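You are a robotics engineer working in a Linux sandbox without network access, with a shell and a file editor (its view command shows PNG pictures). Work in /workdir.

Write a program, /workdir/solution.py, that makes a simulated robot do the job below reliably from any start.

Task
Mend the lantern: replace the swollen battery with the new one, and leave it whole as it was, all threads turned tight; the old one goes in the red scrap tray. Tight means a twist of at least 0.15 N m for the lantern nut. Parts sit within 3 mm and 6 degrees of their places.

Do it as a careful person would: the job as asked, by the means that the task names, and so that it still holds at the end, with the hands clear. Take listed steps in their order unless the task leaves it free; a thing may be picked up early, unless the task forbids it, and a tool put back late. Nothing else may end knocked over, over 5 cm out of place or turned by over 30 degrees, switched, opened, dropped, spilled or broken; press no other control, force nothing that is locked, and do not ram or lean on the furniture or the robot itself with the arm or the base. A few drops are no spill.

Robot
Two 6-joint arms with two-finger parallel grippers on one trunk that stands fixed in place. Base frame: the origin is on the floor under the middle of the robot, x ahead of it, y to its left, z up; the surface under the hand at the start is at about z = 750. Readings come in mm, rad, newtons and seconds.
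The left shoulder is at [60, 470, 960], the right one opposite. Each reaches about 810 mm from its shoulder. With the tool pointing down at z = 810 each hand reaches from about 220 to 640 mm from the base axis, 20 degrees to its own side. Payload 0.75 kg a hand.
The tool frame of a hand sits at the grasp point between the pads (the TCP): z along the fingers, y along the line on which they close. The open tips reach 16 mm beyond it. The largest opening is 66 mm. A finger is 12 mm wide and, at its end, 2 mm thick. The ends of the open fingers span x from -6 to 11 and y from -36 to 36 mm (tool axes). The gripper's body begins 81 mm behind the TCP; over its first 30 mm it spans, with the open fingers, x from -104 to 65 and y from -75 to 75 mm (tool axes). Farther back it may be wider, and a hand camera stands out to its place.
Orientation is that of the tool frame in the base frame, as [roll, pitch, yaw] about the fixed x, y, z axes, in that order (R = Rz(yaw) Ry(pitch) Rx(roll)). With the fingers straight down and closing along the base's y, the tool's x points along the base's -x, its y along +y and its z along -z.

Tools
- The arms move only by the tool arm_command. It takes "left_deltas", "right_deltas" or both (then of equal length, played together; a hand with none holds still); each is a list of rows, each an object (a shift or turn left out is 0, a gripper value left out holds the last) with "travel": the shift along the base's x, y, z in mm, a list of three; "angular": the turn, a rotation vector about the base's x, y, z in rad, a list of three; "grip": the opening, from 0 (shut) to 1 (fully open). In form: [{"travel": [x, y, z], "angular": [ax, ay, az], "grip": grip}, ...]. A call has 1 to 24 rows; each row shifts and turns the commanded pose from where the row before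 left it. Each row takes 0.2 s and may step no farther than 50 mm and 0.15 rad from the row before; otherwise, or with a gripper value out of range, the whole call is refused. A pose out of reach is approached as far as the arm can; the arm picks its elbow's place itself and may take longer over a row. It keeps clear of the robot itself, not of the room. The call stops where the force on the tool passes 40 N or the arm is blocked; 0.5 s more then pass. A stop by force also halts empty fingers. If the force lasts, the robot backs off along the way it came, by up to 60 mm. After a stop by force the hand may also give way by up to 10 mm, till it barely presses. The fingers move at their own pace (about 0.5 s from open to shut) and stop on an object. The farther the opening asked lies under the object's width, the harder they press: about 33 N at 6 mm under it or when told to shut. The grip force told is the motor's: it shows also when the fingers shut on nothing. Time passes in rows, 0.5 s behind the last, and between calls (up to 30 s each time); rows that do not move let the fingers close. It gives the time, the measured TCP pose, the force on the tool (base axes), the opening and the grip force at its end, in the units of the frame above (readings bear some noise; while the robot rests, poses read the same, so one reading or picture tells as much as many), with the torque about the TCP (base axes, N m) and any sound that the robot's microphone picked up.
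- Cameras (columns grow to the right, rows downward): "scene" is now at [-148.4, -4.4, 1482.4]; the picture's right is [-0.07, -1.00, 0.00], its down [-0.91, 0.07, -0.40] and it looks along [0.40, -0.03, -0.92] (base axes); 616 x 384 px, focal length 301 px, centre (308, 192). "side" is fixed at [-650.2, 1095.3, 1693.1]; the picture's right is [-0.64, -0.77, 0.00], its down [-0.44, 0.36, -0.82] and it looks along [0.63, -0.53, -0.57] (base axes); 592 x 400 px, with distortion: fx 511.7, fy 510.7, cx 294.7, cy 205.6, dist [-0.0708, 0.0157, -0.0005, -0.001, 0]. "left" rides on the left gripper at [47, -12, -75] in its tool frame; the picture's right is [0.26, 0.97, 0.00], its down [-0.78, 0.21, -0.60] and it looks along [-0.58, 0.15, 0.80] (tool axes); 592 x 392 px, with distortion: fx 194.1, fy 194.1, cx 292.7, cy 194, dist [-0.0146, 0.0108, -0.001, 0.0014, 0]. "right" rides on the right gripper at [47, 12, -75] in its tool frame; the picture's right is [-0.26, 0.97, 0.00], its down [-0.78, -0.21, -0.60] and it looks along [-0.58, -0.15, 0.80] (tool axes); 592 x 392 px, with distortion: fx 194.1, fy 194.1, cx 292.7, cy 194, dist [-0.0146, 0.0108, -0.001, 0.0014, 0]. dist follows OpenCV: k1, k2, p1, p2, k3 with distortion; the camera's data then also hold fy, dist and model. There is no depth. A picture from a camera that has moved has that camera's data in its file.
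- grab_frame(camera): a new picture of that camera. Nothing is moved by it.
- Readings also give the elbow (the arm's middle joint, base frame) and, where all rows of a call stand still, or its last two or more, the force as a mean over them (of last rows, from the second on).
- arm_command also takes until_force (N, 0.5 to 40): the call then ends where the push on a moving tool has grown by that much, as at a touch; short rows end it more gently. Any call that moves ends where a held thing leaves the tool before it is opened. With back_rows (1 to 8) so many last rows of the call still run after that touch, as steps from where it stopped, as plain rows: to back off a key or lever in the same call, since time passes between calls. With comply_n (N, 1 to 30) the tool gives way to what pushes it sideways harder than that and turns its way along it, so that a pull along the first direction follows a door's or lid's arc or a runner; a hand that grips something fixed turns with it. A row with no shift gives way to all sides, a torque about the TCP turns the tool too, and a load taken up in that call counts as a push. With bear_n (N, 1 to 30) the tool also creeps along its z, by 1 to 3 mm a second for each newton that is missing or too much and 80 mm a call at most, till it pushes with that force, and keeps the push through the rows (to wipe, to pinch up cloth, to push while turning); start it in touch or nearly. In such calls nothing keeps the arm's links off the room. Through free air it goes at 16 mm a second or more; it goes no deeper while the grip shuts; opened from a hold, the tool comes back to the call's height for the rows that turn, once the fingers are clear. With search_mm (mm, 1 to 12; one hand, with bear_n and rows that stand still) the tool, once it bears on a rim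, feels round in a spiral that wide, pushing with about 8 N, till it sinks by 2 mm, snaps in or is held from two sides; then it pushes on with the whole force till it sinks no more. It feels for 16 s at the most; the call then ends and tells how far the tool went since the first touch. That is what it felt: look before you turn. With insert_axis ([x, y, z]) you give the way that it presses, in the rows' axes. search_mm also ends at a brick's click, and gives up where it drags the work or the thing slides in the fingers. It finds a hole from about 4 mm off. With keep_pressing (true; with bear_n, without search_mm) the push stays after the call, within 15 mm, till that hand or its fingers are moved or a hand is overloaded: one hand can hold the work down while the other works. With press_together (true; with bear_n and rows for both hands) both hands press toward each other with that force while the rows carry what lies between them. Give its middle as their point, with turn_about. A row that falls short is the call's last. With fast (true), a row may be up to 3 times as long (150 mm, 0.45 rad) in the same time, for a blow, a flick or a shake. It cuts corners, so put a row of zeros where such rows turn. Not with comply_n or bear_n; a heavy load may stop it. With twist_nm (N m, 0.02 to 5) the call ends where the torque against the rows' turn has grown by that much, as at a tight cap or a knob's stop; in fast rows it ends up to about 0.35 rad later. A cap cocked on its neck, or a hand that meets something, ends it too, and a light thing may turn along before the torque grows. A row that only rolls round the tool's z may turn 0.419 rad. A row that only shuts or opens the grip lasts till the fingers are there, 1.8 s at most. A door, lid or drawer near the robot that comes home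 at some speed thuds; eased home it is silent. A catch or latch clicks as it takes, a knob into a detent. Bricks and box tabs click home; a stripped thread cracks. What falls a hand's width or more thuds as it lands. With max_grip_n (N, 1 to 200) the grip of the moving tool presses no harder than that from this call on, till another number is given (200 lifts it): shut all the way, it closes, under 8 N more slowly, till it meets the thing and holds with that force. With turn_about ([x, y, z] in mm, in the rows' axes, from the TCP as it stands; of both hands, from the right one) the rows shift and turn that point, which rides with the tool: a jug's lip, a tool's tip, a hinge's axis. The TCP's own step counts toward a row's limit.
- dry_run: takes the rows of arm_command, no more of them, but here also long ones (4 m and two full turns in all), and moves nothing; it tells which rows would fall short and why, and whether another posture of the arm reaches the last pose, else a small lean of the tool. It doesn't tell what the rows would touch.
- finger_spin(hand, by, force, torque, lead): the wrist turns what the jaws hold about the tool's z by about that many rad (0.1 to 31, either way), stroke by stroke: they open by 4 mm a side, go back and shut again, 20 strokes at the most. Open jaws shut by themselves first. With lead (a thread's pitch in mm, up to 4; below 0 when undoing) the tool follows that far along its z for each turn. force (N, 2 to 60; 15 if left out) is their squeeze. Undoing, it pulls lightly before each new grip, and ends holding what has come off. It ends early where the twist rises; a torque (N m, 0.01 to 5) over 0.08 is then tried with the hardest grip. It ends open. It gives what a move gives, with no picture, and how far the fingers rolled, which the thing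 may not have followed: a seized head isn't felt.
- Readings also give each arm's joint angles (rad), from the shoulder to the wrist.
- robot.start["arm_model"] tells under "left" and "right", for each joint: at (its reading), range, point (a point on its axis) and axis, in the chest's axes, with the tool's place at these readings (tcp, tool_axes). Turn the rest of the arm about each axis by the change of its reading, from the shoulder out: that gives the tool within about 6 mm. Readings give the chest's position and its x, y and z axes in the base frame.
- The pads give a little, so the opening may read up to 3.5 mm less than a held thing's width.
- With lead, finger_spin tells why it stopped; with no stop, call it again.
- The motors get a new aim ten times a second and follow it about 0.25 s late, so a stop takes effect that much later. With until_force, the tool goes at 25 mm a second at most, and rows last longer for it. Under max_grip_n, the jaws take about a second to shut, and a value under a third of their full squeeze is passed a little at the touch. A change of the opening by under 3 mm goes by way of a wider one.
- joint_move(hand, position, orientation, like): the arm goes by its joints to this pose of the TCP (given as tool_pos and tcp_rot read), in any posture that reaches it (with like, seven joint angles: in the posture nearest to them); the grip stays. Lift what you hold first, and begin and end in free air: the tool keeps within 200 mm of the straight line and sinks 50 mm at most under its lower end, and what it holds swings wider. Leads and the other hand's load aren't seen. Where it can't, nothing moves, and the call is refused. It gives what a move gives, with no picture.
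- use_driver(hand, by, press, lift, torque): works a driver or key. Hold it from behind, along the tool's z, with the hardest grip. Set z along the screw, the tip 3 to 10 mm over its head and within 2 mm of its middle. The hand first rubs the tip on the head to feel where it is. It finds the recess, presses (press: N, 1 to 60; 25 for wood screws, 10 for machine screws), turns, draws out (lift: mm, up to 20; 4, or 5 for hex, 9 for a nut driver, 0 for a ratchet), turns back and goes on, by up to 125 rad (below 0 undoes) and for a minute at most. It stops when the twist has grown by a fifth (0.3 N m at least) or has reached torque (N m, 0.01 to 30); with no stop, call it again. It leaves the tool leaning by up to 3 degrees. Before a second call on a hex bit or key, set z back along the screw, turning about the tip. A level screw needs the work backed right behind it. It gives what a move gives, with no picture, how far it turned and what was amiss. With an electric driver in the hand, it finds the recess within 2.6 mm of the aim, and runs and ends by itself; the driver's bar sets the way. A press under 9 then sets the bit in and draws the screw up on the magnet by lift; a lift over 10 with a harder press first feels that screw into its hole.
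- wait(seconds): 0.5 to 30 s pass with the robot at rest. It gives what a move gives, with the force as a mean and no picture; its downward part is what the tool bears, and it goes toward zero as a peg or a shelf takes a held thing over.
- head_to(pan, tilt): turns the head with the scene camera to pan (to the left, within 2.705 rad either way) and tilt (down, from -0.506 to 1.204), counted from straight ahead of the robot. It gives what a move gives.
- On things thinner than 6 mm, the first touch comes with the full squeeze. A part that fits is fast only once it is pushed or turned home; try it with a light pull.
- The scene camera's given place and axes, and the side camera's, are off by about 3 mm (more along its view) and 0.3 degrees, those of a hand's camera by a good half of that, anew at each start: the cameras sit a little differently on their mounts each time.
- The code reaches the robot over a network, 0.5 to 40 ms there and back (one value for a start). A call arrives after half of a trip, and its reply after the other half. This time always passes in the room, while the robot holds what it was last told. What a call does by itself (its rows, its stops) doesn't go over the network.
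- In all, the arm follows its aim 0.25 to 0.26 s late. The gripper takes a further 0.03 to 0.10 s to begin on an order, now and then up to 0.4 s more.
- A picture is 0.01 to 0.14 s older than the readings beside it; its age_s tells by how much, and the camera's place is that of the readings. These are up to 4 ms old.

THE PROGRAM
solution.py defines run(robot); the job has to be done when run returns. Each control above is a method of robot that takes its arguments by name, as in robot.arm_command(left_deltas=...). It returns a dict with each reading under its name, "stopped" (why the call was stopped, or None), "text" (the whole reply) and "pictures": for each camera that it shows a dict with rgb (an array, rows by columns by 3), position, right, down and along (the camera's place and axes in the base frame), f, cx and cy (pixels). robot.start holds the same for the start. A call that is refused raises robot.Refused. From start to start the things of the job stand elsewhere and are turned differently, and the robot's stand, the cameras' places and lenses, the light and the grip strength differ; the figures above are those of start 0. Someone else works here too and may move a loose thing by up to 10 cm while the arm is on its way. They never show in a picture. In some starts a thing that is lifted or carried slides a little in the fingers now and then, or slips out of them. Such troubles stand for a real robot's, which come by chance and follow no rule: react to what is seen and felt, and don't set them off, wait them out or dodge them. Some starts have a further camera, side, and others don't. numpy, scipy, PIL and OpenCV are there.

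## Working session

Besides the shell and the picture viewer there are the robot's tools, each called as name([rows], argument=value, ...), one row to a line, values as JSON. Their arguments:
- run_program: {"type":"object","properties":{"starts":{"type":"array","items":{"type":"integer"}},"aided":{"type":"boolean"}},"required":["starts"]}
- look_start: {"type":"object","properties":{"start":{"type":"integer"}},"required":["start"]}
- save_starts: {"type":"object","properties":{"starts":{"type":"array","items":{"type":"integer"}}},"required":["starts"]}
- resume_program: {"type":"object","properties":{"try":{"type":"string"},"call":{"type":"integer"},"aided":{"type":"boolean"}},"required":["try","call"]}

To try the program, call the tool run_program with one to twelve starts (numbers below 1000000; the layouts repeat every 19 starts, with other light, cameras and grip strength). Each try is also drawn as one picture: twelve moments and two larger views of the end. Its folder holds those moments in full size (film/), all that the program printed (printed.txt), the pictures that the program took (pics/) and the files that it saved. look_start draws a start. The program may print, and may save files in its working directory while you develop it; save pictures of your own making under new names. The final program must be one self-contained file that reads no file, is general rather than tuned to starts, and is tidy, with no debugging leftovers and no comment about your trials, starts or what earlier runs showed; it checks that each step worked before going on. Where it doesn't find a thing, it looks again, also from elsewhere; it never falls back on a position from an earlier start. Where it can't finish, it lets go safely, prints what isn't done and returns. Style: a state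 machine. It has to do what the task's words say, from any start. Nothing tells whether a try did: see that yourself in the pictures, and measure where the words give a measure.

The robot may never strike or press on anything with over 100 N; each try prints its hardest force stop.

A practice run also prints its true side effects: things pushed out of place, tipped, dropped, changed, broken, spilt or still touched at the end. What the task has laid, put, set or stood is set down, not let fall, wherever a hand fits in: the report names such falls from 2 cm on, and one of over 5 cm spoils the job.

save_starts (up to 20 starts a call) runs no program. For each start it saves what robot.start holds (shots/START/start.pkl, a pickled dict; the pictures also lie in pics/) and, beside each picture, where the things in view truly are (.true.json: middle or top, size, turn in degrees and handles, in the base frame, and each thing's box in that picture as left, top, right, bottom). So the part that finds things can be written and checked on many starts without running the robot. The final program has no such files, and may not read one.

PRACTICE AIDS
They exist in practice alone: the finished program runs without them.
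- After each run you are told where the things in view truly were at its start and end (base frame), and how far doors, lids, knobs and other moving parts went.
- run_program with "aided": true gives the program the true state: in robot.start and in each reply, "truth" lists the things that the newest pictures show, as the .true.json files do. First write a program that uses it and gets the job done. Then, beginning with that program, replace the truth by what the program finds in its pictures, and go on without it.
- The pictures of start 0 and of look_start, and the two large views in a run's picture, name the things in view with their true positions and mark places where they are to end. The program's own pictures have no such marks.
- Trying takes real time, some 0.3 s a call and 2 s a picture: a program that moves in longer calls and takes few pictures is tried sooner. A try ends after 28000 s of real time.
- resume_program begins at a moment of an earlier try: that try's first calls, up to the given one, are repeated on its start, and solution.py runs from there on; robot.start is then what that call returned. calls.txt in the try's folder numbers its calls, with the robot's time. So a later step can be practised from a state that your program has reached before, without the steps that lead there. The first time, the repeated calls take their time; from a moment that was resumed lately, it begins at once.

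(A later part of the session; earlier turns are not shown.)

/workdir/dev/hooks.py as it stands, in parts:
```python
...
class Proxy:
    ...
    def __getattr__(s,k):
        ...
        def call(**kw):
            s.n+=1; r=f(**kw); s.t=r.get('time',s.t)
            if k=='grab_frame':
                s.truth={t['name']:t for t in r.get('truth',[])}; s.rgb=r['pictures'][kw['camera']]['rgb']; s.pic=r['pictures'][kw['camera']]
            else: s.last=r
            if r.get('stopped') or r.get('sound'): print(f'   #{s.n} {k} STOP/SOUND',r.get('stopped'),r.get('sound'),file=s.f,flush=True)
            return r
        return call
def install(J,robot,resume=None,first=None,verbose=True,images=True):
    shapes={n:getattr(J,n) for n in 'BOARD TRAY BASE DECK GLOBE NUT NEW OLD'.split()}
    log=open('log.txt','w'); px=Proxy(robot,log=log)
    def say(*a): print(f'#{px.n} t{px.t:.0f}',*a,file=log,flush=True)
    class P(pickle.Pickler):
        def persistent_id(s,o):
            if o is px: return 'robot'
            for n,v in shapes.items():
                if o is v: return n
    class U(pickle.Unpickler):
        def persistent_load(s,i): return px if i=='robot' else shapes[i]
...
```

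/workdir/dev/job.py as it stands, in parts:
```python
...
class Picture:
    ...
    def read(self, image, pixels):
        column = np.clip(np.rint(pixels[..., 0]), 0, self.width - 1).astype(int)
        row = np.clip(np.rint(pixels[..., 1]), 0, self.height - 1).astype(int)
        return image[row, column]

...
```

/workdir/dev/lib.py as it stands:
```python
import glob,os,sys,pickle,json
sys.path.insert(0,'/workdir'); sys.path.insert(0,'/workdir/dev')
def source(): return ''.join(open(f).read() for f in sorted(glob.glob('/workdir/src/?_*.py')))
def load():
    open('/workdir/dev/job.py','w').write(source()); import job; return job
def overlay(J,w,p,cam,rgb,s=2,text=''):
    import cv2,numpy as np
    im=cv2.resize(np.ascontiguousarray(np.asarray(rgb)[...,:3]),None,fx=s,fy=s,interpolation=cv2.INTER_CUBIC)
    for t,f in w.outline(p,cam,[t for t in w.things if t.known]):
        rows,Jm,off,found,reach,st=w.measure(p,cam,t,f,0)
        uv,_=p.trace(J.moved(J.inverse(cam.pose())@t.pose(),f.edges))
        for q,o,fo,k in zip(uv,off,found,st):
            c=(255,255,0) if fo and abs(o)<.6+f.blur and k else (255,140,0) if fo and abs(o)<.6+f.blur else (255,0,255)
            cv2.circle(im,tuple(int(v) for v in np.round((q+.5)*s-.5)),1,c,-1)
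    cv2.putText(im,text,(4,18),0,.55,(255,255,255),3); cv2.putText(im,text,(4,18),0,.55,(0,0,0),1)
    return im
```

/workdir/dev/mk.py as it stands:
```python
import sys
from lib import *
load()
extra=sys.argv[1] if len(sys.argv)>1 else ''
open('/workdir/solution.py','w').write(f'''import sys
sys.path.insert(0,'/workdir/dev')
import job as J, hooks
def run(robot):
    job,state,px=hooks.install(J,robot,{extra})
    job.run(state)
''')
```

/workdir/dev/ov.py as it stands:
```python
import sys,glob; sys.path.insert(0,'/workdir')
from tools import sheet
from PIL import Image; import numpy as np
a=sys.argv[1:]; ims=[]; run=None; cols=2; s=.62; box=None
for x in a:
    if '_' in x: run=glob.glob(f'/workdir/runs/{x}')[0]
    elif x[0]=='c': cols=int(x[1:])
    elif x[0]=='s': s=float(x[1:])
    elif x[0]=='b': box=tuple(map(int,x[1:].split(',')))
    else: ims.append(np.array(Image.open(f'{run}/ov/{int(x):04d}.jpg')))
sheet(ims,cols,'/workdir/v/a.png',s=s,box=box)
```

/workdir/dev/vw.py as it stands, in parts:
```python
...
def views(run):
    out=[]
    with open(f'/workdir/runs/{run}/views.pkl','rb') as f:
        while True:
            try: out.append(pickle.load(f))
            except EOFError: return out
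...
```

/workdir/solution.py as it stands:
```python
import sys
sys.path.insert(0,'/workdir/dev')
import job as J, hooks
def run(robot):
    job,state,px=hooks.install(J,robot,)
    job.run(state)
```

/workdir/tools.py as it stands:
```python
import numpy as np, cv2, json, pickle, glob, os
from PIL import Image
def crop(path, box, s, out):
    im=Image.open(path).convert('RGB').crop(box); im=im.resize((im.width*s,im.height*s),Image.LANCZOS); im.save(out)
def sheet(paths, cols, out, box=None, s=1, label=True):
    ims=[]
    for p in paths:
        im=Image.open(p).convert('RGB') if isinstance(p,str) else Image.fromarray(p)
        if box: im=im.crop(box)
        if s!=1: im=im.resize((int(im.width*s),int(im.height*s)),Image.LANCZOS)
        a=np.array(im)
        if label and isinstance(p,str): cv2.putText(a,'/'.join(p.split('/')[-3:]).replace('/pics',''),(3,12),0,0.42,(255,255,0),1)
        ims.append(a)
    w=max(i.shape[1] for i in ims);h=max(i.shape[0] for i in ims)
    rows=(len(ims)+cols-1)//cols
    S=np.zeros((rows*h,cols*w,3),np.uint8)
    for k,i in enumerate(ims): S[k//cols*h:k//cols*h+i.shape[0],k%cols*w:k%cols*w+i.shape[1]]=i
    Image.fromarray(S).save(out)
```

run_program(starts=[1,3,5,6,8,9,12,14], aided=true)

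```text
start 1: the program ran to its end; ended at 1269 s after 985 calls; force stops 0; side effects: ln nut is still touched; picture: runs/011_start1/film.png
truly, at the start (base frame, mm): lantern base middle [310.0, 65.0, 830.0], turned -45.0 degrees; new battery middle [395.0, 107.0, 788.0], turned 89.0 degrees; lantern deck middle [310.0, 66.0, 845.0], turned -45.0 degrees; lantern globe middle [310.0, 66.0, 864.0], turned -45.0 degrees; lantern nut middle [310.0, 66.0, 906.0], turned -45.0 degrees; red scrap tray inside top [365.0, -304.0, 754.0], turned -86.0 degrees; blue repair board middle [326.0, 54.0, 754.0], turned -87.0 degrees; black tester clip middle [546.0, 209.0, 755.0], turned -56.0 degrees; red tester clip middle [534.0, 152.0, 755.0], turned -98.0 degrees; lantern leaflet middle [319.0, 501.0, 883.0], turned -92.0 degrees; red probe plug middle [545.0, 124.0, 754.0], turned -98.0 degrees; black probe lead middle [546.0, 119.0, 754.0]; black probe plug middle [574.0, 197.0, 754.0], turned -56.0 degrees; driver chip middle [483.0, 30.0, 751.0], turned -50.0 degrees; faulty led board middle [587.0, 112.0, 778.0], turned -104.0 degrees; green hook clip lead middle [571.0, 350.0, 752.0]
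truly, at the end (base frame, mm): lantern base middle [326.0, 49.0, 830.0], turned -45.0 degrees; new battery middle [308.0, 68.0, 793.0], turned -45.0 degrees; lantern deck middle [326.0, 50.0, 845.0], turned -44.0 degrees; lantern globe middle [325.0, 50.0, 864.0], turned -20.0 degrees; lantern nut middle [323.0, 44.0, 925.0], turned -103.0 degrees; swollen battery middle [370.0, -302.0, 786.0], turned -153.0 degrees; red scrap tray inside top [365.0, -304.0, 754.0], turned -86.0 degrees; blue repair board middle [327.0, 52.0, 754.0], turned -87.0 degrees; driver chip middle [483.0, 30.0, 751.0], turned -50.0 degrees; red probe lead middle [505.0, 12.0, 753.0]; tweezers middle [479.0, -78.0, 755.0], turned 76.0 degrees; tweezer leaf middle [481.0, -91.0, 754.0], turned to -0.0 degrees (shut 0.0, open 4.0); red test probe middle [544.0, -4.0, 755.0], turned 97.0 degrees; black probe lead middle [546.0, 119.0, 754.0]; red probe plug middle [545.0, 124.0, 754.0], turned -98.0 degrees; red tester clip middle [534.0, 152.0, 755.0], turned -98.0 degrees
truly, parts that move: iron strip switch turns from -12 (shut) to 12 (open) degrees: -12 at the start, -12 to -12 on the way, -12 at the end; tweezer leaf turns from 0 (shut) to 4 (open) degrees: -0 at the start, -0 to -0 on the way, -0 at the end; pump release button slides from 0 (shut) to 3 (open) mm: -0 at the start, -0 to -0 on the way, -0 at the end
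fit_new_battery: no arm can bring the new battery to its place
fit_new_battery: no arm can bring the new battery to its place
fit_deck: the lantern base is not where it was
fit_deck: the lantern base is not where it was
fit_deck: the goal has moved
fit_deck: the lantern base is not where it was
start_nut: no arm can bring the lantern nut to a free spot
start_nut: the nut has not caught the thread
start_nut: the nut has not caught the thread
start_nut: the nut has not caught the thread
start_nut: the nut has not caught the thread
start_nut: the nut has not caught the thread
start_nut: the nut has not caught the thread
Not done: start_nut and what follows it.

start 3: the program ran to its end; ended at 417 s after 416 calls; force stops 6, the hardest at 65 N; side effects: ln nut is still touched; ln globe is still touched; picture: runs/011_start3/film.png
truly, at the start (base frame, mm): lantern base middle [495.0, 166.0, 830.0], turned -85.0 degrees; new battery middle [511.0, 54.0, 788.0], turned -35.0 degrees; lantern deck middle [496.0, 166.0, 845.0], turned -85.0 degrees; lantern globe middle [496.0, 166.0, 864.0], turned -85.0 degrees; lantern nut middle [496.0, 166.0, 906.0], turned -85.0 degrees; red scrap tray inside top [464.0, -284.0, 754.0], turned -66.0 degrees; blue repair board middle [452.0, 48.0, 754.0], turned -90.0 degrees; red scrap tray middle [464.0, -284.0, 765.0], turned -66.0 degrees
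truly, at the end (base frame, mm): lantern base middle [327.0, 45.0, 784.0], turned 111.0 degrees; new battery middle [511.0, 53.0, 788.0], turned -35.0 degrees; lantern deck middle [344.0, 51.0, 785.0], turned 111.0 degrees; lantern globe middle [361.0, 58.0, 786.0], turned 110.0 degrees; lantern nut middle [402.0, 74.0, 785.0], turned 111.0 degrees; red scrap tray inside top [464.0, -284.0, 754.0], turned -66.0 degrees; blue repair board middle [451.0, 47.0, 754.0], turned -90.0 degrees; red probe lead middle [655.0, 12.0, 753.0]; tweezers middle [629.0, -78.0, 755.0], turned 76.0 degrees; tweezer leaf middle [631.0, -91.0, 754.0], turned to -0.0 degrees (shut 0.0, open 4.0); red tester clip middle [684.0, 152.0, 755.0], turned -98.0 degrees; black probe lead middle [696.0, 119.0, 754.0]; red probe plug middle [695.0, 124.0, 754.0], turned -98.0 degrees; red test probe middle [694.0, -4.0, 755.0], turned 97.0 degrees; black tester clip middle [696.0, 210.0, 755.0], turned -56.0 degrees; faulty led board middle [737.0, 112.0, 778.0], turned -104.0 degrees
truly, parts that move: tweezer leaf turns from 0 (shut) to 4 (open) degrees: -0 at the start, -0 to -0 on the way, -0 at the end
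unscrew_nut: the left arm was stopped: stopped in row 5 (left hand): the force on the tool passed its limit at 40 N (the readings are from after the stop); the commanded pose is now the measured one
unscrew_nut: the left arm was stopped: stopped in row 4 (left hand): the force on the tool passed its limit at 65 N (the readings are from after the stop); the commanded pose is now the measured one
unscrew_nut: the left arm was stopped: stopped in row 4 (left hand): the force on the tool passed its limit at 62 N (the readings are from after the stop); the commanded pose is now the measured one
unscrew_nut: the left arm was stopped: stopped in row 4 (left hand): the force on the tool passed its limit at 61 N (the readings are from after the stop); the commanded pose is now the measured one
unscrew_nut: the left arm was stopped: stopped in row 4 (left hand): the force on the tool passed its limit at 48 N (the readings are from after the stop); the commanded pose is now the measured one
unscrew_nut: the left arm was stopped: stopped in row 5 (left hand): the force on the tool passed its limit at 49 N (the readings are from after the stop); the commanded pose is now the measured one
unscrew_nut: the lantern nut does not go into its place
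Not done: unscrew_nut and what follows it.

start 5: the program ran to its end; ended at 708 s after 530 calls; force stops 0; side effects: none; picture: runs/011_start5/film.png
truly, at the start (base frame, mm): lantern base middle [302.0, 188.0, 830.0], turned -40.0 degrees; new battery middle [385.0, 80.0, 788.0], turned 72.0 degrees; lantern deck middle [303.0, 188.0, 845.0], turned -40.0 degrees; lantern globe middle [303.0, 188.0, 864.0], turned -40.0 degrees; lantern nut middle [303.0, 188.0, 906.0], turned -40.0 degrees; red scrap tray inside top [325.0, -214.0, 754.0], turned -62.0 degrees; short stand iron plug middle [487.0, -580.0, 801.0], turned 90.0 degrees; iron strip switch middle [486.0, -525.0, 781.0], turned to -12.0 degrees (shut -12.0, open 12.0); spring stand iron plug middle [487.0, -640.0, 801.0], turned 90.0 degrees; worn green sponge middle [618.0, -462.0, 780.0]; spring stand iron cord middle [621.0, -548.0, 780.0]; bottle cap middle [716.0, -392.0, 913.0], turned -90.0 degrees; teal sponge middle [647.0, -386.0, 783.0]; empty bulb housing middle [550.0, -272.0, 769.0], turned 71.0 degrees; short stand iron cord middle [631.0, -563.0, 771.0]; spare led board middle [670.0, -501.0, 793.0], turned -93.0 degrees
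truly, at the end (base frame, mm): lantern base middle [319.0, 183.0, 830.0], turned -56.0 degrees; new battery middle [306.0, 205.0, 793.0], turned -56.0 degrees; lantern deck middle [321.0, 184.0, 845.0], turned -56.0 degrees; lantern globe middle [321.0, 184.0, 864.0], turned -30.0 degrees; lantern nut middle [320.0, 184.0, 907.0], turned 13.0 degrees; swollen battery middle [331.0, -211.0, 786.0], turned -129.0 degrees; red scrap tray inside top [326.0, -214.0, 754.0], turned -62.0 degrees; lantern leaflet middle [328.0, 584.0, 883.0], turned -92.0 degrees; short stand iron plug middle [487.0, -580.0, 801.0], turned 90.0 degrees; iron strip switch middle [486.0, -525.0, 781.0], turned to -12.0 degrees (shut -12.0, open 12.0); red scrap tray middle [326.0, -214.0, 765.0], turned -62.0 degrees; spring stand iron plug middle [487.0, -640.0, 801.0], turned 90.0 degrees; green hook clip lead middle [571.0, 400.0, 752.0]; empty bulb housing middle [550.0, -272.0, 769.0], turned 71.0 degrees; yellow hook clip lead middle [575.0, 403.0, 752.0]; red hook clip lead middle [584.0, 401.0, 752.0]
truly, parts that move: iron strip switch turns from -12 (shut) to 12 (open) degrees: -12 at the start, -12 to -12 on the way, -12 at the end; tweezer leaf turns from 0 (shut) to 4 (open) degrees: -0 at the start, -0 to -0 on the way, -0 at the end
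start_nut: the nut has not caught the thread
The nut is on by 5.5 turns and tight with 0.25 N m.
The lantern is mended.

start 6: the program ran to its end; ended at 819 s after 661 calls; force stops 0; side effects: none; picture: runs/011_start6/film.png
truly, at the start (base frame, mm): lantern base middle [335.0, 29.0, 830.0], turned -81.0 degrees; new battery middle [458.0, 102.0, 788.0], turned -54.0 degrees; lantern deck middle [336.0, 30.0, 845.0], turned -81.0 degrees; lantern globe middle [336.0, 30.0, 864.0], turned -81.0 degrees; lantern nut middle [336.0, 30.0, 906.0], turned -81.0 degrees; red scrap tray inside top [442.0, -274.0, 754.0], turned -91.0 degrees; blue repair board middle [380.0, 50.0, 754.0], turned -90.0 degrees; red scrap tray middle [442.0, -274.0, 765.0], turned -91.0 degrees; tweezers middle [529.0, -78.0, 755.0], turned 76.0 degrees; tweezer leaf middle [531.0, -91.0, 754.0], turned to -0.0 degrees (shut 0.0, open 4.0); driver chip middle [533.0, 30.0, 751.0], turned -50.0 degrees; red probe lead middle [555.0, 12.0, 753.0]
truly, at the end (base frame, mm): lantern base middle [341.0, 12.0, 830.0], turned -77.0 degrees; new battery middle [337.0, 38.0, 793.0], turned -77.0 degrees; lantern deck middle [342.0, 11.0, 845.0], turned -77.0 degrees; lantern globe middle [341.0, 11.0, 864.0], turned -86.0 degrees; lantern nut middle [342.0, 12.0, 906.0], turned 23.0 degrees; swollen battery middle [445.0, -271.0, 786.0], turned 22.0 degrees; red scrap tray inside top [443.0, -274.0, 754.0], turned -91.0 degrees; lantern leaflet middle [359.0, 506.0, 883.0], turned -89.0 degrees; red scrap tray middle [443.0, -274.0, 765.0], turned -91.0 degrees; black crocodile clip middle [523.0, 461.0, 754.0], turned 176.0 degrees; iron strip switch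 middle [536.0, -575.0, 781.0], turned to -12.0 degrees (shut -12.0, open 12.0); short stand iron plug middle [537.0, -630.0, 801.0], turned 90.0 degrees; green hook clip middle [539.0, 505.0, 753.0], turned 99.0 degrees; yellow hook clip middle [551.0, 507.0, 753.0], turned 96.0 degrees; red hook clip middle [565.0, 496.0, 753.0], turned 103.0 degrees; bulb diffuser middle [545.0, 612.0, 768.0], turned -90.0 degrees
truly, parts that move: tweezer leaf turns from 0 (shut) to 4 (open) degrees: -0 at the start, -0 to -0 on the way, -0 at the end; iron strip switch turns from -12 (shut) to 12 (open) degrees: -12 at the start, -12 to -12 on the way, -12 at the end; pump release button slides from 0 (shut) to 3 (open) mm: -0 at the start, -0 to -0 on the way, -0 at the end
fit_new_battery: no arm can bring the new battery to its place
The nut is on by 6.4 turns and tight with 0.27 N m.
The lantern is mended.

start 8: the program ran to its end; ended at 817 s after 636 calls; force stops 0; side effects: none; picture: runs/011_start8/film.png
truly, at the start (base frame, mm): lantern base middle [366.0, 276.0, 830.0], turned -72.0 degrees; new battery middle [402.0, -22.0, 788.0], turned 50.0 degrees; lantern deck middle [367.0, 276.0, 845.0], turned -72.0 degrees; lantern globe middle [367.0, 276.0, 864.0], turned -72.0 degrees; lantern nut middle [367.0, 276.0, 906.0], turned -72.0 degrees; red scrap tray inside top [292.0, -165.0, 754.0], turned -102.0 degrees; blue repair board middle [329.0, 154.0, 754.0], turned -87.0 degrees; red scrap tray middle [292.0, -165.0, 765.0], turned -102.0 degrees; tweezers middle [479.0, 22.0, 755.0], turned 76.0 degrees; tweezer leaf middle [481.0, 9.0, 754.0], turned to -0.0 degrees (shut 0.0, open 4.0); red probe lead middle [505.0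, 112.0, 753.0]; red test probe middle [544.0, 96.0, 755.0], turned 97.0 degrees; amber screwdriver middle [614.0, 143.0, 757.0], turned -151.0 degrees; thread seal tape spool middle [611.0, 70.0, 763.0], turned -90.0 degrees; desoldering pump middle [606.0, -125.0, 763.0], turned -173.0 degrees; black probe lead middle [546.0, 219.0, 754.0]
truly, at the end (base frame, mm): lantern base middle [333.0, 272.0, 830.0], turned -91.0 degrees; new battery middle [334.0, 297.0, 793.0], turned -91.0 degrees; lantern deck middle [334.0, 271.0, 845.0], turned -91.0 degrees; lantern globe middle [333.0, 271.0, 864.0], turned -91.0 degrees; lantern nut middle [334.0, 272.0, 906.0], turned 159.0 degrees; swollen battery middle [294.0, -161.0, 786.0], turned -125.0 degrees; red scrap tray inside top [292.0, -165.0, 754.0], turned -102.0 degrees; lantern leaflet middle [314.0, 631.0, 883.0], turned -86.0 degrees; short stand iron plug middle [487.0, -530.0, 801.0], turned 90.0 degrees; iron strip switch middle [486.0, -475.0, 781.0], turned to -12.0 degrees (shut -12.0, open 12.0); spring stand iron plug middle [487.0, -590.0, 801.0], turned 90.0 degrees; red scrap tray middle [292.0, -165.0, 765.0], turned -102.0 degrees; blue repair board middle [328.0, 154.0, 754.0], turned -87.0 degrees; green hook clip lead middle [571.0, 450.0, 752.0]; yellow hook clip lead middle [575.0, 453.0, 752.0]; worn green sponge middle [618.0, -412.0, 780.0]
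truly, parts that move: tweezer leaf turns from 0 (shut) to 4 (open) degrees: -0 at the start, -0 to -0 on the way, -0 at the end; iron strip switch turns from -12 (shut) to 12 (open) degrees: -12 at the start, -12 to -12 on the way, -12 at the end; pump release button slides from 0 (shut) to 3 (open) mm: -0 at the start, -0 to -0 on the way, -0 at the end
fit_new_battery: no arm can bring the new battery to its place
The nut is on by 6.2 turns and tight with 0.29 N m.
The lantern is mended.

start 9: the program ran to its end; ended at 920 s after 720 calls; force stops 0; side effects: none; picture: runs/011_start9/film.png
truly, at the start (base frame, mm): lantern base middle [402.0, 46.0, 830.0], turned -56.0 degrees; new battery middle [368.0, -116.0, 788.0], turned 0.0 degrees; lantern deck middle [403.0, 46.0, 845.0], turned -56.0 degrees; lantern globe middle [403.0, 46.0, 864.0], turned -56.0 degrees; lantern nut middle [403.0, 46.0, 906.0], turned -56.0 degrees; red scrap tray inside top [443.0, -321.0, 754.0], turned -74.0 degrees; blue repair board middle [425.0, 4.0, 754.0], turned -90.0 degrees; red scrap tray middle [443.0, -321.0, 765.0], turned -74.0 degrees; tweezers middle [579.0, -128.0, 755.0], turned 76.0 degrees; tweezer leaf middle [581.0, -141.0, 754.0], turned to -0.0 degrees (shut 0.0, open 4.0); driver chip middle [583.0, -20.0, 751.0], turned -50.0 degrees; red probe lead middle [605.0, -38.0, 753.0]; lantern leaflet middle [428.0, 474.0, 883.0], turned -88.0 degrees; red tester clip middle [634.0, 102.0, 755.0], turned -98.0 degrees; black tester clip middle [646.0, 160.0, 755.0], turned -56.0 degrees; red test probe middle [644.0, -54.0, 755.0], turned 97.0 degrees
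truly, at the end (base frame, mm): lantern base middle [393.0, 63.0, 830.0], turned -53.0 degrees; new battery middle [378.0, 84.0, 793.0], turned -53.0 degrees; lantern deck middle [394.0, 64.0, 845.0], turned -53.0 degrees; lantern globe middle [393.0, 65.0, 864.0], turned -28.0 degrees; lantern nut middle [394.0, 64.0, 906.0], turned 161.0 degrees; swollen battery middle [449.0, -319.0, 786.0], turned 15.0 degrees; red scrap tray inside top [443.0, -321.0, 754.0], turned -74.0 degrees; lantern leaflet middle [428.0, 474.0, 883.0], turned -88.0 degrees; red scrap tray middle [443.0, -321.0, 765.0], turned -74.0 degrees; black crocodile clip middle [573.0, 411.0, 754.0], turned 176.0 degrees
truly, parts that move: tweezer leaf turns from 0 (shut) to 4 (open) degrees: -0 at the start, -0 to -0 on the way, -0 at the end; iron strip switch turns from -12 (shut) to 12 (open) degrees: -12 at the start, -12 to -12 on the way, -12 at the end; pump release button slides from 0 (shut) to 3 (open) mm: -0 at the start, -0 to -0 on the way, -0 at the end
fit_globe: the goal has moved
fit_globe: the goal has moved
The nut is on by 6.2 turns and tight with 0.32 N m.
The lantern is mended.

start 12: the program ran to its end; ended at 86 s after 57 calls; force stops 0; side effects: none; picture: runs/011_start12/film.png
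truly, at the start (base frame, mm): lantern base middle [487.0, 114.0, 830.0], turned -81.0 degrees; new battery middle [524.0, 262.0, 788.0], turned -149.0 degrees; lantern deck middle [488.0, 114.0, 845.0], turned -81.0 degrees; lantern globe middle [488.0, 114.0, 864.0], turned -81.0 degrees; lantern nut middle [488.0, 114.0, 906.0], turned -81.0 degrees; red scrap tray inside top [522.0, -200.0, 754.0], turned -84.0 degrees; blue repair board middle [480.0, 147.0, 754.0], turned -92.0 degrees; red scrap tray middle [522.0, -200.0, 765.0], turned -84.0 degrees
truly, at the end (base frame, mm): lantern base middle [523.0, 75.0, 832.0], turned -158.0 degrees; new battery middle [524.0, 262.0, 788.0], turned -149.0 degrees; lantern deck middle [522.0, 75.0, 847.0], turned -158.0 degrees; lantern globe middle [521.0, 75.0, 866.0], turned -173.0 degrees; lantern nut middle [521.0, 77.0, 910.0], turned 33.0 degrees; red scrap tray inside top [522.0, -200.0, 754.0], turned -84.0 degrees; lantern leaflet middle [473.0, 593.0, 883.0], turned -91.0 degrees
truly, parts that move: tweezer leaf turns from 0 (shut) to 4 (open) degrees: -0 at the start, -0 to -0 on the way, -0 at the end
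unscrew_nut: the lantern nut is not where it was
unscrew_nut: no arm can turn the nut
unscrew_nut: no arm can turn the nut
unscrew_nut: no arm can turn the nut
unscrew_nut: no arm can turn the nut
unscrew_nut: no arm can turn the nut
unscrew_nut: no arm can turn the nut
Not done: unscrew_nut and what follows it.

start 14: the program ran to its end; ended at 396 s after 312 calls; force stops 0; side effects: none; picture: runs/011_start14/film.png
truly, at the start (base frame, mm): lantern base middle [457.0, 59.0, 830.0], turned -99.0 degrees; new battery middle [462.0, -61.0, 788.0], turned 97.0 degrees; lantern deck middle [458.0, 59.0, 845.0], turned -99.0 degrees; lantern globe middle [458.0, 59.0, 864.0], turned -99.0 degrees; lantern nut middle [458.0, 59.0, 906.0], turned -99.0 degrees; red scrap tray inside top [448.0, -250.0, 754.0], turned -106.0 degrees; red scrap tray middle [448.0, -250.0, 765.0], turned -106.0 degrees; blue repair board middle [463.0, 55.0, 754.0], turned -93.0 degrees; tweezers middle [629.0, -78.0, 755.0], turned 76.0 degrees; tweezer leaf middle [631.0, -91.0, 754.0], turned to -0.0 degrees (shut 0.0, open 4.0); lantern leaflet middle [456.0, 505.0, 883.0], turned -93.0 degrees
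truly, at the end (base frame, mm): lantern base middle [466.0, 69.0, 830.0], turned -115.0 degrees; new battery middle [463.0, -61.0, 788.0], turned 97.0 degrees; lantern deck middle [502.0, 99.0, 875.0], turned -177.0 degrees; lantern globe middle [408.0, 138.0, 790.0], turned -100.0 degrees; lantern nut middle [550.0, 180.0, 764.0], turned 26.0 degrees; swollen battery middle [478.0, 93.0, 793.0], turned -115.0 degrees; red scrap tray inside top [448.0, -250.0, 754.0], turned -106.0 degrees; blue repair board middle [463.0, 55.0, 754.0], turned -93.0 degrees; lantern leaflet middle [456.0, 505.0, 883.0], turned -93.0 degrees; red scrap tray middle [448.0, -250.0, 765.0], turned -106.0 degrees; tweezers middle [629.0, -78.0, 755.0], turned 76.0 degrees; tweezer leaf middle [631.0, -91.0, 754.0], turned to -0.0 degrees (shut 0.0, open 4.0); driver chip middle [633.0, 30.0, 751.0], turned -50.0 degrees; red probe lead middle [655.0, 12.0, 753.0]; red test probe middle [694.0, -4.0, 755.0], turned 97.0 degrees; black probe lead middle [696.0, 119.0, 754.0]
truly, parts that move: tweezer leaf turns from 0 (shut) to 4 (open) degrees: -0 at the start, -0 to -0 on the way, -0 at the end
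unscrew_nut: the lantern nut is not where it was
remove_deck: the lantern deck is not well in hand
remove_deck: the left arm was stopped: stopped in row 6 (left hand): the held thing left the tool; the commanded pose is now the measured one
remove_deck: not found: lantern deck
remove_deck: no arm can bring the lantern deck to a free spot
remove_deck: no arm can bring the lantern deck to a free spot
remove_deck: no arm can bring the lantern deck to a free spot
remove_deck: no arm can bring the lantern deck to a free spot
Not done: remove_deck and what follows it.
```

```bash
cd /workdir; cat > dev/lg.sh <<'E'
#!/bin/bash
# lg.sh run from to [pattern to drop] ; K = things to keep in looks
awk -F'[# ]' -v a=$2 -v b=$3 '($2>=a && $2<=b) || (/STOP/ && $5>=a && $5<=b)' /workdir/runs/$1/log.txt | grep -Ev "${4:-  line}" | K="$K" python3 -c "
import sys,re,os
K=os.environ['K'].split()
for l in sys.stdin:
    l=l.rstrip()
    if '|' in l:
        a,b=l.split('|'); a=re.sub(r' [0-9.]+s \$','',a)
        it=re.findall(r'[a-z]+(?:\[[^]]*\]-?\d+(?: tilt\d+/\d+)?|\?)',b)
        l=a+' | '+' '.join(i for i in it if (any(i.startswith(k) for k in K) if K else not i.startswith('tray')))
    l=re.sub(r'\. ',' ',l); l=re.sub(r'\.\]',']',l); l=re.sub(r'  +',' ',l).replace('[ ','[').replace(' ]',']'); l=re.sub(r' t\d+ ',' ',l,1)
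    print(l.replace('(the readings are from after the stop); the commanded pose is now the measured one','')[:${W:-170}])"
E
K="base nut" dev/lg.sh 011_start12 0 34 XXX; echo; K="base nut" dev/lg.sh 011_start3 10 130 'line|grip'
```

```text
#0 STATE survey
#1 line r [278.2 -81.7 1100] err [-0.1 -0.8 6.7] [12 -6 1] F [-6.3, -11.0, -7.0]
#2 line r [300 -430 1100] err [-4.1 -1.7 13.9] [25 -33 1] F [6.5, 1.0, 4.3]
#4 line l [296.5 194.9 1106.3] err [0.3 -0.4 1.2] [-3 -1 -0] F [-0.9, 0.9, -5.1]
#5 line l [300 430 1100] err [-2.6 1.3 8.6] [-18 -23 -2] F [6.8, -1.5, 3.8]
#8 look head | base[0.5 4.8 0.5]-0 nut[-0.4 4.8 0]0
#10 look head | base[1.8 4.5 0.5]-0 nut[0.8 4.5 0]0
#10 leaflet 231.0
#11 line l [431.4 210.3 1101] err [0.7 1.1 -2.4] [4 4 6] F [-11.6, 8.2, -8.6]
#12 line l [431.4 210.3 1026] err [-0.3 1.4 -1.3] [-0 -0 2] F [12.4, -7.5, 4.1]
#13 look l [431.9 215.6 1023.8] y-2.8 t1.3 g65.9 | base[2.4 4.6 0.5]-0 nut[1.5 4.6 0]0
#13 STATE unscrew_nut
#15 line l [475.6 130 1023.8] err [0.1 -0.4 -3.3] [9 5 0] F [3.7, -3.1, 3.6]
#16 look l [475.6 129.2 1020.2] y168.9 t0.7 g37.9 | base[2.5 4.2 0.5]-0 nut[1.6 4.2 0]0
#17 line l [489.6 118.2 956.5] err [-1.5 -1.2 -3.3] [3 3 0] F [2.5, -2.1, 4.6]
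#18 look l [490.6 116.4 952.4] y168.7 t0.3 g37.9 | base[2.7 4.1 0.5]-0 nut[1.7 4.1 0.1]0
#19 line l [489.7 118.1 956.6] err [-0.9 -0.9 -2.4] [-1 3 -1] F [5.7, -4.9, -2.4]
#20 line l [489.7 118.1 956.6] err [0.3 -0.6 -1.1] [1 -4 0] F [2.3, -1.9, -0.1]
#21 line l [489.7 118.1 938.6] err [-0.9 -0.2 -0.7] [4 3 -1] F [18.1, -14.0, 2.6]
#22 line l [489.7 118.1 933.1] err [-1.1 -0.3 -0.9] [4 3 0] F [18.8, -14.6, 2.3]
#23 line l [489.7 118.1 927.6] err [-1.2 -1.5 -3.2] [-1 4 -1] F [3.5, -1.3, 0.3]
#24 line l [489.7 118.1 922.1] err [-0.3 -0.4 -0.1] [2 2 -0] F [14.9, -12.1, 0.9]
#25 line l [489.7 118.1 916.6] err [0.1 -0.8 1.8] [-1 -1 -2] F [14.7, -13.0, 1.5]
#25 lower 22.0..0.0 -> 1.8
#26 look l [491.9 115.9 918.3] y168.7 t0.1 g37.9 | base[2.7 4.1 0.5]-0 nut[1.7 4 0]0
#27 line l [489.7 118 916.5] err [-0.5 -0.4 1.8] [1 -1 -1] F [15.2, -13.2, 2.4]
#28 grip 0 -> 26.2
#29 turn [5.3, 10.0] thread 5.46 nutz 142.9 yaw 98.7 gap 26.0 tq -0.06
#31 grip 38 -> 38.1
#33 look l [491.5 115 917.2] y169.6 t0.3 g38.1 | base[2.2 3.6 0.5]0 nut[1.3 3.6 -0.1]0
#34 line l [490.3 117.6 917.4] err [-0.6 -0.4 -0.2] [-1 0 -4] F [4.5, -3.4, -1.4]

#10 look head | base[8.2 1.4 0.5]1 nut[7.3 1.4 0]0
#10 leaflet 275.0
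#13 look l [410.5 110.4 1023.3] y2.4 t0.7 g66.0 | base[10.1 -0.3 0.5]-5 nut[9.1 -0.4 -0]0
#13 STATE unscrew_nut
#16 look l [501.7 157.5 1022.1] y176.1 t0.7 g38.0 | base[6.5 -0.1 0.5]-3 nut[5.5 -0.2 -0.1]0
#18 look l [504.4 162.9 956.7] y176.2 t0.2 g38.0 | base[5.9 -0.2 0.5]-3 nut[4.9 -0.2 -0.1]0
#24 lower 22.0..0.0 -> -1.8
#25 look l [504.7 164.8 914.5] y175.9 t0.3 g38.0 | base[5.9 -0.3 0.5]-3 nut[4.9 -0.2 -0.1]0
#28 turn [5.3, 10.0] thread 5.46 nutz 142.7 yaw 92.4 gap 26.2 tq -0.05
#32 look l [502.9 162.6 915.4] y174.2 t0.3 g38.2 | base[5.6 -1.1 0.5]-2 nut[4.5 -0.9 -0.3]0
#36 turn [5.3, 10.0] thread 4.62 nutz 143.5 yaw 92.6 gap 26.0 tq -0.06
#40 look l [504.3 162.5 918] y174.5 t0.2 g38.0 | base[6.2 -0.6 0.5]-3 nut[5.2 -0.2 -0.5]0
#44 turn [5.3, 10.0] thread 3.77 nutz 144.4 yaw 92.8 gap 26.0 tq -0.05
#48 look l [504.2 161.8 918.1] y174.6 t0.4 g38.0 | base[5.8 -0.8 0.5]-3 nut[4.8 -0.4 0.3]0
#51 turn [5.3, 10.0] thread 2.93 nutz 145.1 yaw 93.3 gap 26.0 tq -0.03
#55 look l [505.9 161.6 917.7] y174.7 t0.6 g38.0 | base[6.5 -0.2 0.5]-3 nut[5.4 -0.7 0.1]0
#62 turn [5.3, 10.0] thread 2.09 nutz 146.0 yaw 93.4 gap 26.0 tq -0.07
#66 look l [505 161.3 918.3] y174.4 t0.2 g38.0 | base[6 -1.1 0.5]-3 nut[4.9 -0.6 -0.1]0
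#74 turn [5.3, 10.0] thread 1.25 nutz 146.7 yaw 94.0 gap 26.0 tq -0.04
#77 look l [505 161.7 931.9] y116.9 t0.4 g26.0 | nut[5 -1.3 1.5]0 tilt0/2 base[5.1 -0.9 0.5]-2
#77 pull: in hand True
#77 plan lantern nut ('left', 'lean 0.03', '[403 81.2 756] y-137.4 t0.0') 0.1s
#81 look l [406.5 81 934.4] y-114.4 t2.6 g26.0 | nut[5.4 3.8 0.4]0 tilt3/1
 #82 arm_command STOP/SOUND stopped in row 5 (left hand): the force on the tool passed its limit at 40 N  None
#82 SETBACK unscrew_nut Setback('the left arm was stopped: stopped in row 5 (left hand): the force on the tool passed its limit at 40 N ')
#82 RECOVER
#83 STATE unscrew_nut
#83 plan lantern nut ('left', 'lean 0.03', '[403.1 80.9 756] y-137.2 t0.0') 0.1s
#85 look l [406.4 79.6 923.2] y-115.0 t1.6 g26.0 | nut[4.8 1.5 -4.1]0 tilt6/2
 #86 arm_command STOP/SOUND stopped in row 4 (left hand): the force on the tool passed its limit at 65 N  None
#86 SETBACK unscrew_nut Setback('the left arm was stopped: stopped in row 4 (left hand): the force on the tool passed its limit at 65 N ')
#86 RECOVER
#87 STATE unscrew_nut
#87 plan lantern nut ('left', 'lean 0.06', '[403.1 80.9 756] y-137.2 t0.0') 0.1s
#89 look l [408 79.7 924.9] y-114.5 t3.6 g26.6 | nut[5.6 1.2 -2.7]0 tilt12/0
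 #90 arm_command STOP/SOUND stopped in row 4 (left hand): the force on the tool passed its limit at 62 N  None
#90 SETBACK unscrew_nut Setback('the left arm was stopped: stopped in row 4 (left hand): the force on the tool passed its limit at 62 N ')
#90 RECOVER
#91 STATE unscrew_nut
#91 plan lantern nut ('left', 'lean 0.05', '[403.7 80.5 756] y-137.0 t0.0') 0.1s
#93 look l [406.6 78.5 927.4] y-114.4 t2.9 g27.2 | nut[5.6 2 -2]0 tilt15/0
 #94 arm_command STOP/SOUND stopped in row 4 (left hand): the force on the tool passed its limit at 61 N  None
#94 SETBACK unscrew_nut Setback('the left arm was stopped: stopped in row 4 (left hand): the force on the tool passed its limit at 61 N ')
#94 RECOVER
#95 STATE unscrew_nut
#95 plan lantern nut ('left', 'lean 0.04', '[403.7 80.5 756] y-137.0 t0.0') 0.1s
#97 look l [405.5 79.5 923.9] y-114.5 t2.3 g27.8 | nut[6.7 2.4 -0]0 tilt20/0
 #98 arm_command STOP/SOUND stopped in row 4 (left hand): the force on the tool passed its limit at 48 N  None
#98 SETBACK unscrew_nut Setback('the left arm was stopped: stopped in row 4 (left hand): the force on the tool passed its limit at 48 N ')
#98 RECOVER
#99 STATE unscrew_nut
#99 plan lantern nut ('left', 'lean 0.04', '[403.7 80.5 756] y-137.0 t0.0') 0.1s
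#101 look l [405.6 77.8 928.4] y-114.5 t2.2 g28.4 | nut[7.1 1.8 0.2]0 tilt27/1
 #102 arm_command STOP/SOUND stopped in row 5 (left hand): the force on the tool passed its limit at 49 N  None
#102 SETBACK unscrew_nut Setback('the left arm was stopped: stopped in row 5 (left hand): the force on the tool passed its limit at 49 N ')
#102 RECOVER
#103 STATE unscrew_nut
#103 plan lantern nut ('left', 'lean 0.05', '[403.7 80.4 756] y-91.9 t0.0') 0.1s
#105 look l [406.5 79.7 921.3] y-68.8 t3.9 g27.6 | 
#107 look l [413 79.8 817] y-70.1 t2.3 g11.2 | 
#114 look l [413.3 77.8 814.7] y-69.6 t1.8 g11.2 | 
#121 look l [412 76.6 812.8] y-69.3 t1.6 g11.2 | 
#128 look l [409.6 76.3 812.4] y-69.1 t1.6 g11.2 | <string>:10: DeprecationWarning: 'count' is passed as positional argument
<string>:10: DeprecationWarning: 'count' is passed as positional argument
```

```bash
cd /workdir; sed -i 's/,l,1)$/,l,count=1)/' dev/lg.sh; cd dev; python - <<'E'
from vw import *
for v in views('011_start3'):
    if v['n'] in (66,77,81): print(v['n'],[(k[8:],v['truth'][k]['centre'],v['truth'][k]['tilt'],v['things'][k][2,3].round(1)) for k in('lantern base','lantern nut') if k in v['truth']])
E
cd ..;  K="base nut" dev/lg.sh 011_start12 34 57 'line|grip'; python dev/ov.py 011_start3 13 16 25 77 c2 s.62 b200,0,1000,600
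```

```text
66 [('base', [498.0, 164.0, 830.0], 0, np.float64(756.0)), ('nut', [499.0, 164.0, 910.0], 0, np.float64(901.9))]
77 [('base', [499.0, 163.0, 831.0], 0, np.float64(757.1)), ('nut', [500.0, 163.0, 911.0], 0, np.float64(904.5))]
81 [('base', [402.0, 82.0, 833.0], 3, np.float64(756.0)), ('nut', [401.0, 78.0, 914.0], 3, np.float64(906.4))]
#36 turn [5.3, 10.0] thread 4.61 nutz 143.8 yaw 99.1 gap 26.0 tq -0.09
#40 look l [491.8 114.5 917.4] y169.2 t0.2 g38.1 | base[1.8 3.1 0.5]0 nut[0.9 3.1 -0.3]0
#44 turn [5.3, 10.0] thread 3.77 nutz 144.5 yaw 99.4 gap 26.0 tq -0.08
#48 look l [499.5 117.5 929.5] y170.4 t1.7 g37.9 | 
#48 SETBACK unscrew_nut Setback('the lantern nut is not where it was')
#48 RECOVER
#57 look head | base[2.7 2.6 -1.5]-1 tilt3/0 nut[4.7 0.5 -1.4]0 tilt3/0
#57 STATE unscrew_nut
#57 SETBACK unscrew_nut Setback('no arm can turn the nut')
#57 RECOVER
#57 STATE unscrew_nut
#57 SETBACK unscrew_nut Setback('no arm can turn the nut')
#57 RECOVER
#57 STATE unscrew_nut
#57 SETBACK unscrew_nut Setback('no arm can turn the nut')
#57 RECOVER
#57 STATE unscrew_nut
#57 SETBACK unscrew_nut Setback('no arm can turn the nut')
#57 RECOVER
#57 STATE unscrew_nut
#57 SETBACK unscrew_nut Setback('no arm can turn the nut')
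#57 RECOVER
#57 STATE unscrew_nut
#57 SETBACK unscrew_nut Setback('no arm can turn the nut')
```

View /workdir/v/a.png

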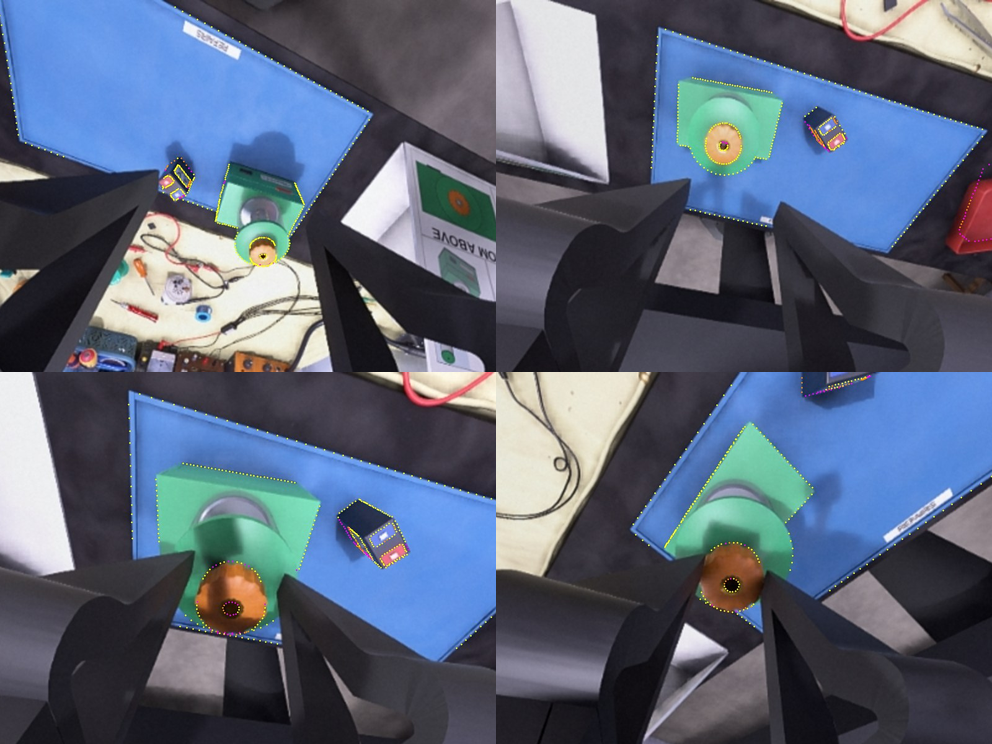

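```bash
cd /workdir; K="base nut" dev/lg.sh 011_start12 40 52 XXX; sed -n 40,50p runs/011_start12/calls.txt | tr '\n' ';'; python dev/ov.py 011_start12 26 33 40 48 c2 s.62
```

```text
#40 look l [491.8 114.5 917.4] y169.2 t0.2 g38.1 | base[1.8 3.1 0.5]0 nut[0.9 3.1 -0.3]0
#41 line l [490.9 117.1 918.2] err [-1.5 -0.7 1.9] [-2 -2 -6] F [-5.4, 4.1, -4.5]
#42 line l [490.9 117.1 918.2] err [-0.3 0.2 -2] [1 4 -3] F [-15.4, 13.1, -2.3]
#43 grip 0 -> 26.2
#44 turn [5.3, 10.0] thread 3.77 nutz 144.5 yaw 99.4 gap 26.0 tq -0.08
#46 grip 38 -> 38.1
#48 look l [499.5 117.5 929.5] y170.4 t1.7 g37.9 | 
#48 SETBACK unscrew_nut Setback('the lantern nut is not where it was')
#48 RECOVER
#50 grip 38.1 -> 38.1
#51 line l [499.9 117.4 956] err [-0 0.2 -1.4] [1 -0 3] F [-15.5, 13.5, -4.5]
#52 line l [499.8 117.7 1100] err [-48.6 39.7 -0.3] [1 5 1] F [3.3, -2.0, -2.4]
40 58.5 s grab_frame;41 59.8 s arm_command;42 60.7 s arm_command;43 61.6 s arm_command;44 65.8 s arm_command;45 66.5 s arm_command;46 67.8 s arm_command;47 70.9 s arm_command;48 71.0 s grab_frame;49 72.5 s arm_command;50 73.3 s arm_command;
```

View /workdir/v/a.png

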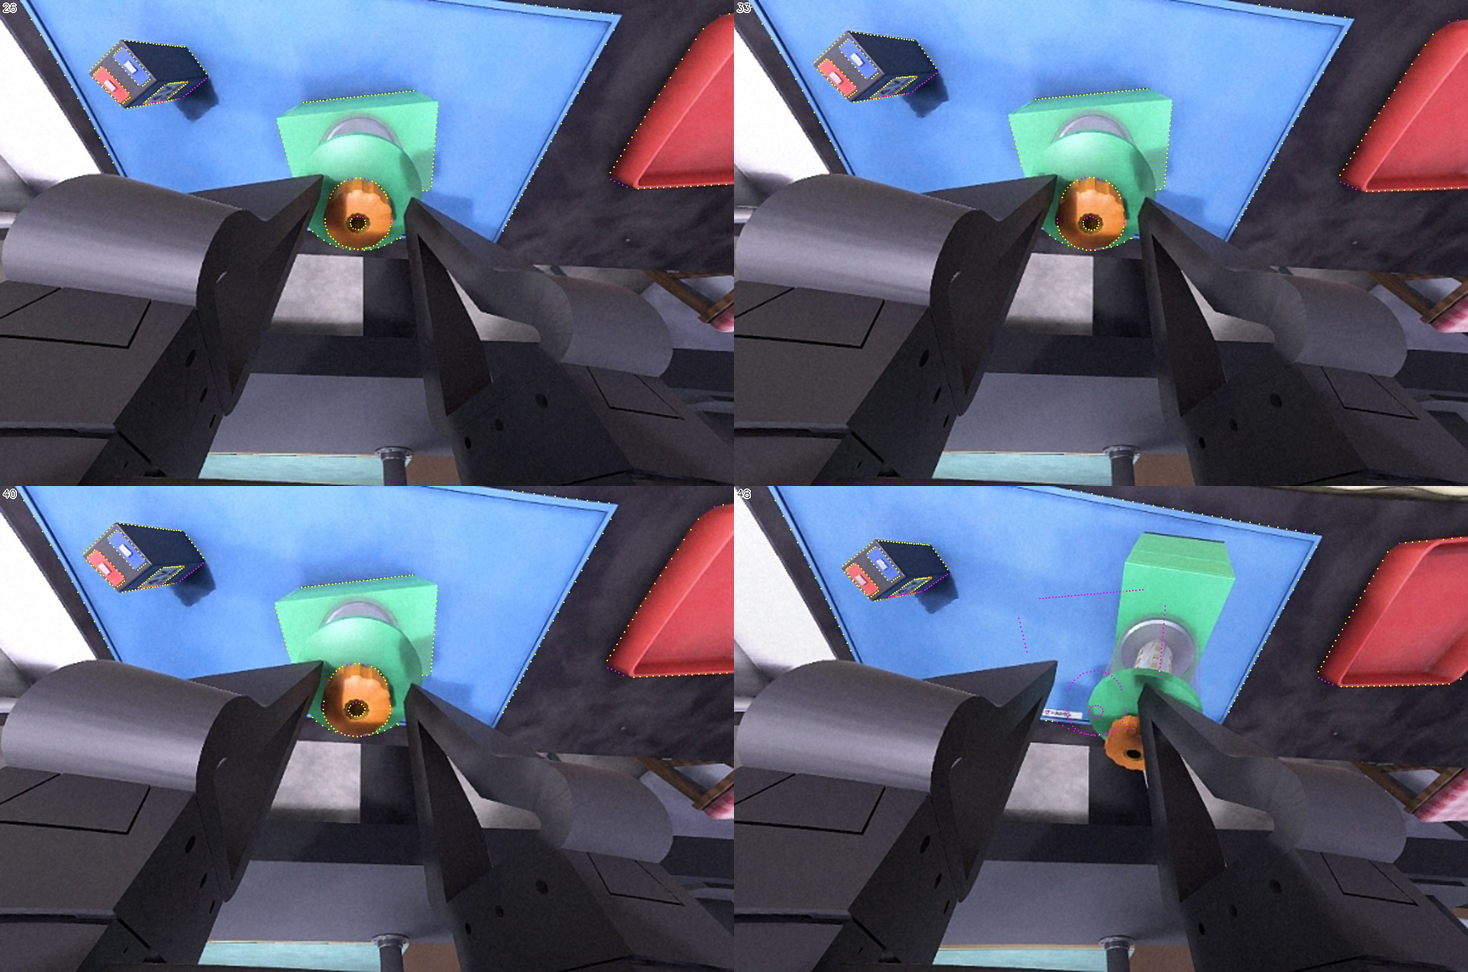

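```bash
cd /workdir/dev; python - <<'E'
s=open('hooks.py').read()
s=s.replace("""            else: s.last=r
""","""            else:
                s.last=r
                for side in ('left','right'):
                    rows=kw.get(side+'_deltas')
                    if rows:
                        tr=sum(np.array(x.get('travel',[0,0,0]),float) for x in rows); an=sum(np.array(x.get('angular',[0,0,0]),float) for x in rows)
                        with open('raw.txt','a') as o: print(f"#{s.n} {side[0]} n{len(rows)} d{tr} a{(an*1000).round()} -> {r[side+'_tool_pos']} j{(np.array(r[side+'_joint angles'])[[0,1,3,4,5,6]]*1000).round().astype(int)} g{r[side+'_finger_gap']} F{r[side+'_force']} T{r[side+'_wrist_torque'][2]}",'SHORT '+r['text'][:200] if 'short' in r['text'] or 'reach' in r['text'] else '',file=o)
            if s.n>=s.limit: raise SystemExit
""").replace("s.f=log","s.f=log; s.limit=9999")
s=s.replace("verbose=True,images=True):","verbose=True,images=True,limit=9999):").replace("px=Proxy(robot,log=log)","px=Proxy(robot,log=log); px.limit=limit")
open('hooks.py','w').write(s)
E
ls ../runs/011_start12/*.pkl | head -3; python mk.py "resume='/workdir/runs/011_start12/ck_0013_unscrew_nut.pkl',limit=72"
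```

```text
../runs/011_start12/ck_0000_survey.pkl
../runs/011_start12/ck_0013_unscrew_nut.pkl
../runs/011_start12/ck_0057_unscrew_nut.pkl
```

resume_program(try="011_start12", call=13, aided=true)

```text
start 12: the program ran to its end; ended at 105 s after 59 calls; force stops 0; side effects: ln nut is still touched; picture: runs/012_start12/film.png
truly, at the start (base frame, mm): lantern base middle [487.0, 114.0, 830.0], turned -81.0 degrees; new battery middle [524.0, 262.0, 788.0], turned -149.0 degrees; lantern deck middle [488.0, 114.0, 845.0], turned -81.0 degrees; lantern globe middle [488.0, 114.0, 864.0], turned -81.0 degrees; lantern nut middle [488.0, 114.0, 906.0], turned -81.0 degrees; red scrap tray inside top [522.0, -200.0, 754.0], turned -84.0 degrees; blue repair board middle [480.0, 147.0, 754.0], turned -92.0 degrees; red scrap tray middle [522.0, -200.0, 765.0], turned -84.0 degrees
truly, at the end (base frame, mm): lantern base middle [486.0, 112.0, 831.0], turned -77.0 degrees; new battery middle [525.0, 262.0, 788.0], turned -149.0 degrees; lantern deck middle [487.0, 111.0, 845.0], turned -78.0 degrees; lantern globe middle [487.0, 111.0, 864.0], turned -78.0 degrees; lantern nut middle [488.0, 111.0, 911.0], turned -81.0 degrees; red scrap tray inside top [522.0, -200.0, 754.0], turned -84.0 degrees; blue repair board middle [481.0, 147.0, 754.0], turned -92.0 degrees; driver chip middle [633.0, 130.0, 751.0], turned -50.0 degrees; red probe lead middle [655.0, 112.0, 753.0]; tweezers middle [629.0, 22.0, 755.0], turned 76.0 degrees; tweezer leaf middle [631.0, 9.0, 754.0], turned to -0.0 degrees (shut 0.0, open 4.0); red test probe middle [694.0, 96.0, 755.0], turned 97.0 degrees; black probe lead middle [696.0, 219.0, 754.0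]; red probe plug middle [695.0, 224.0, 754.0], turned -98.0 degrees; red tester clip middle [684.0, 252.0, 755.0], turned -98.0 degrees; amber screwdriver middle [764.0, 143.0, 757.0], turned -151.0 degrees
truly, parts that move: tweezer leaf turns from 0 (shut) to 4 (open) degrees: -0 at the start, -0 to -0 on the way, -0 at the end
```

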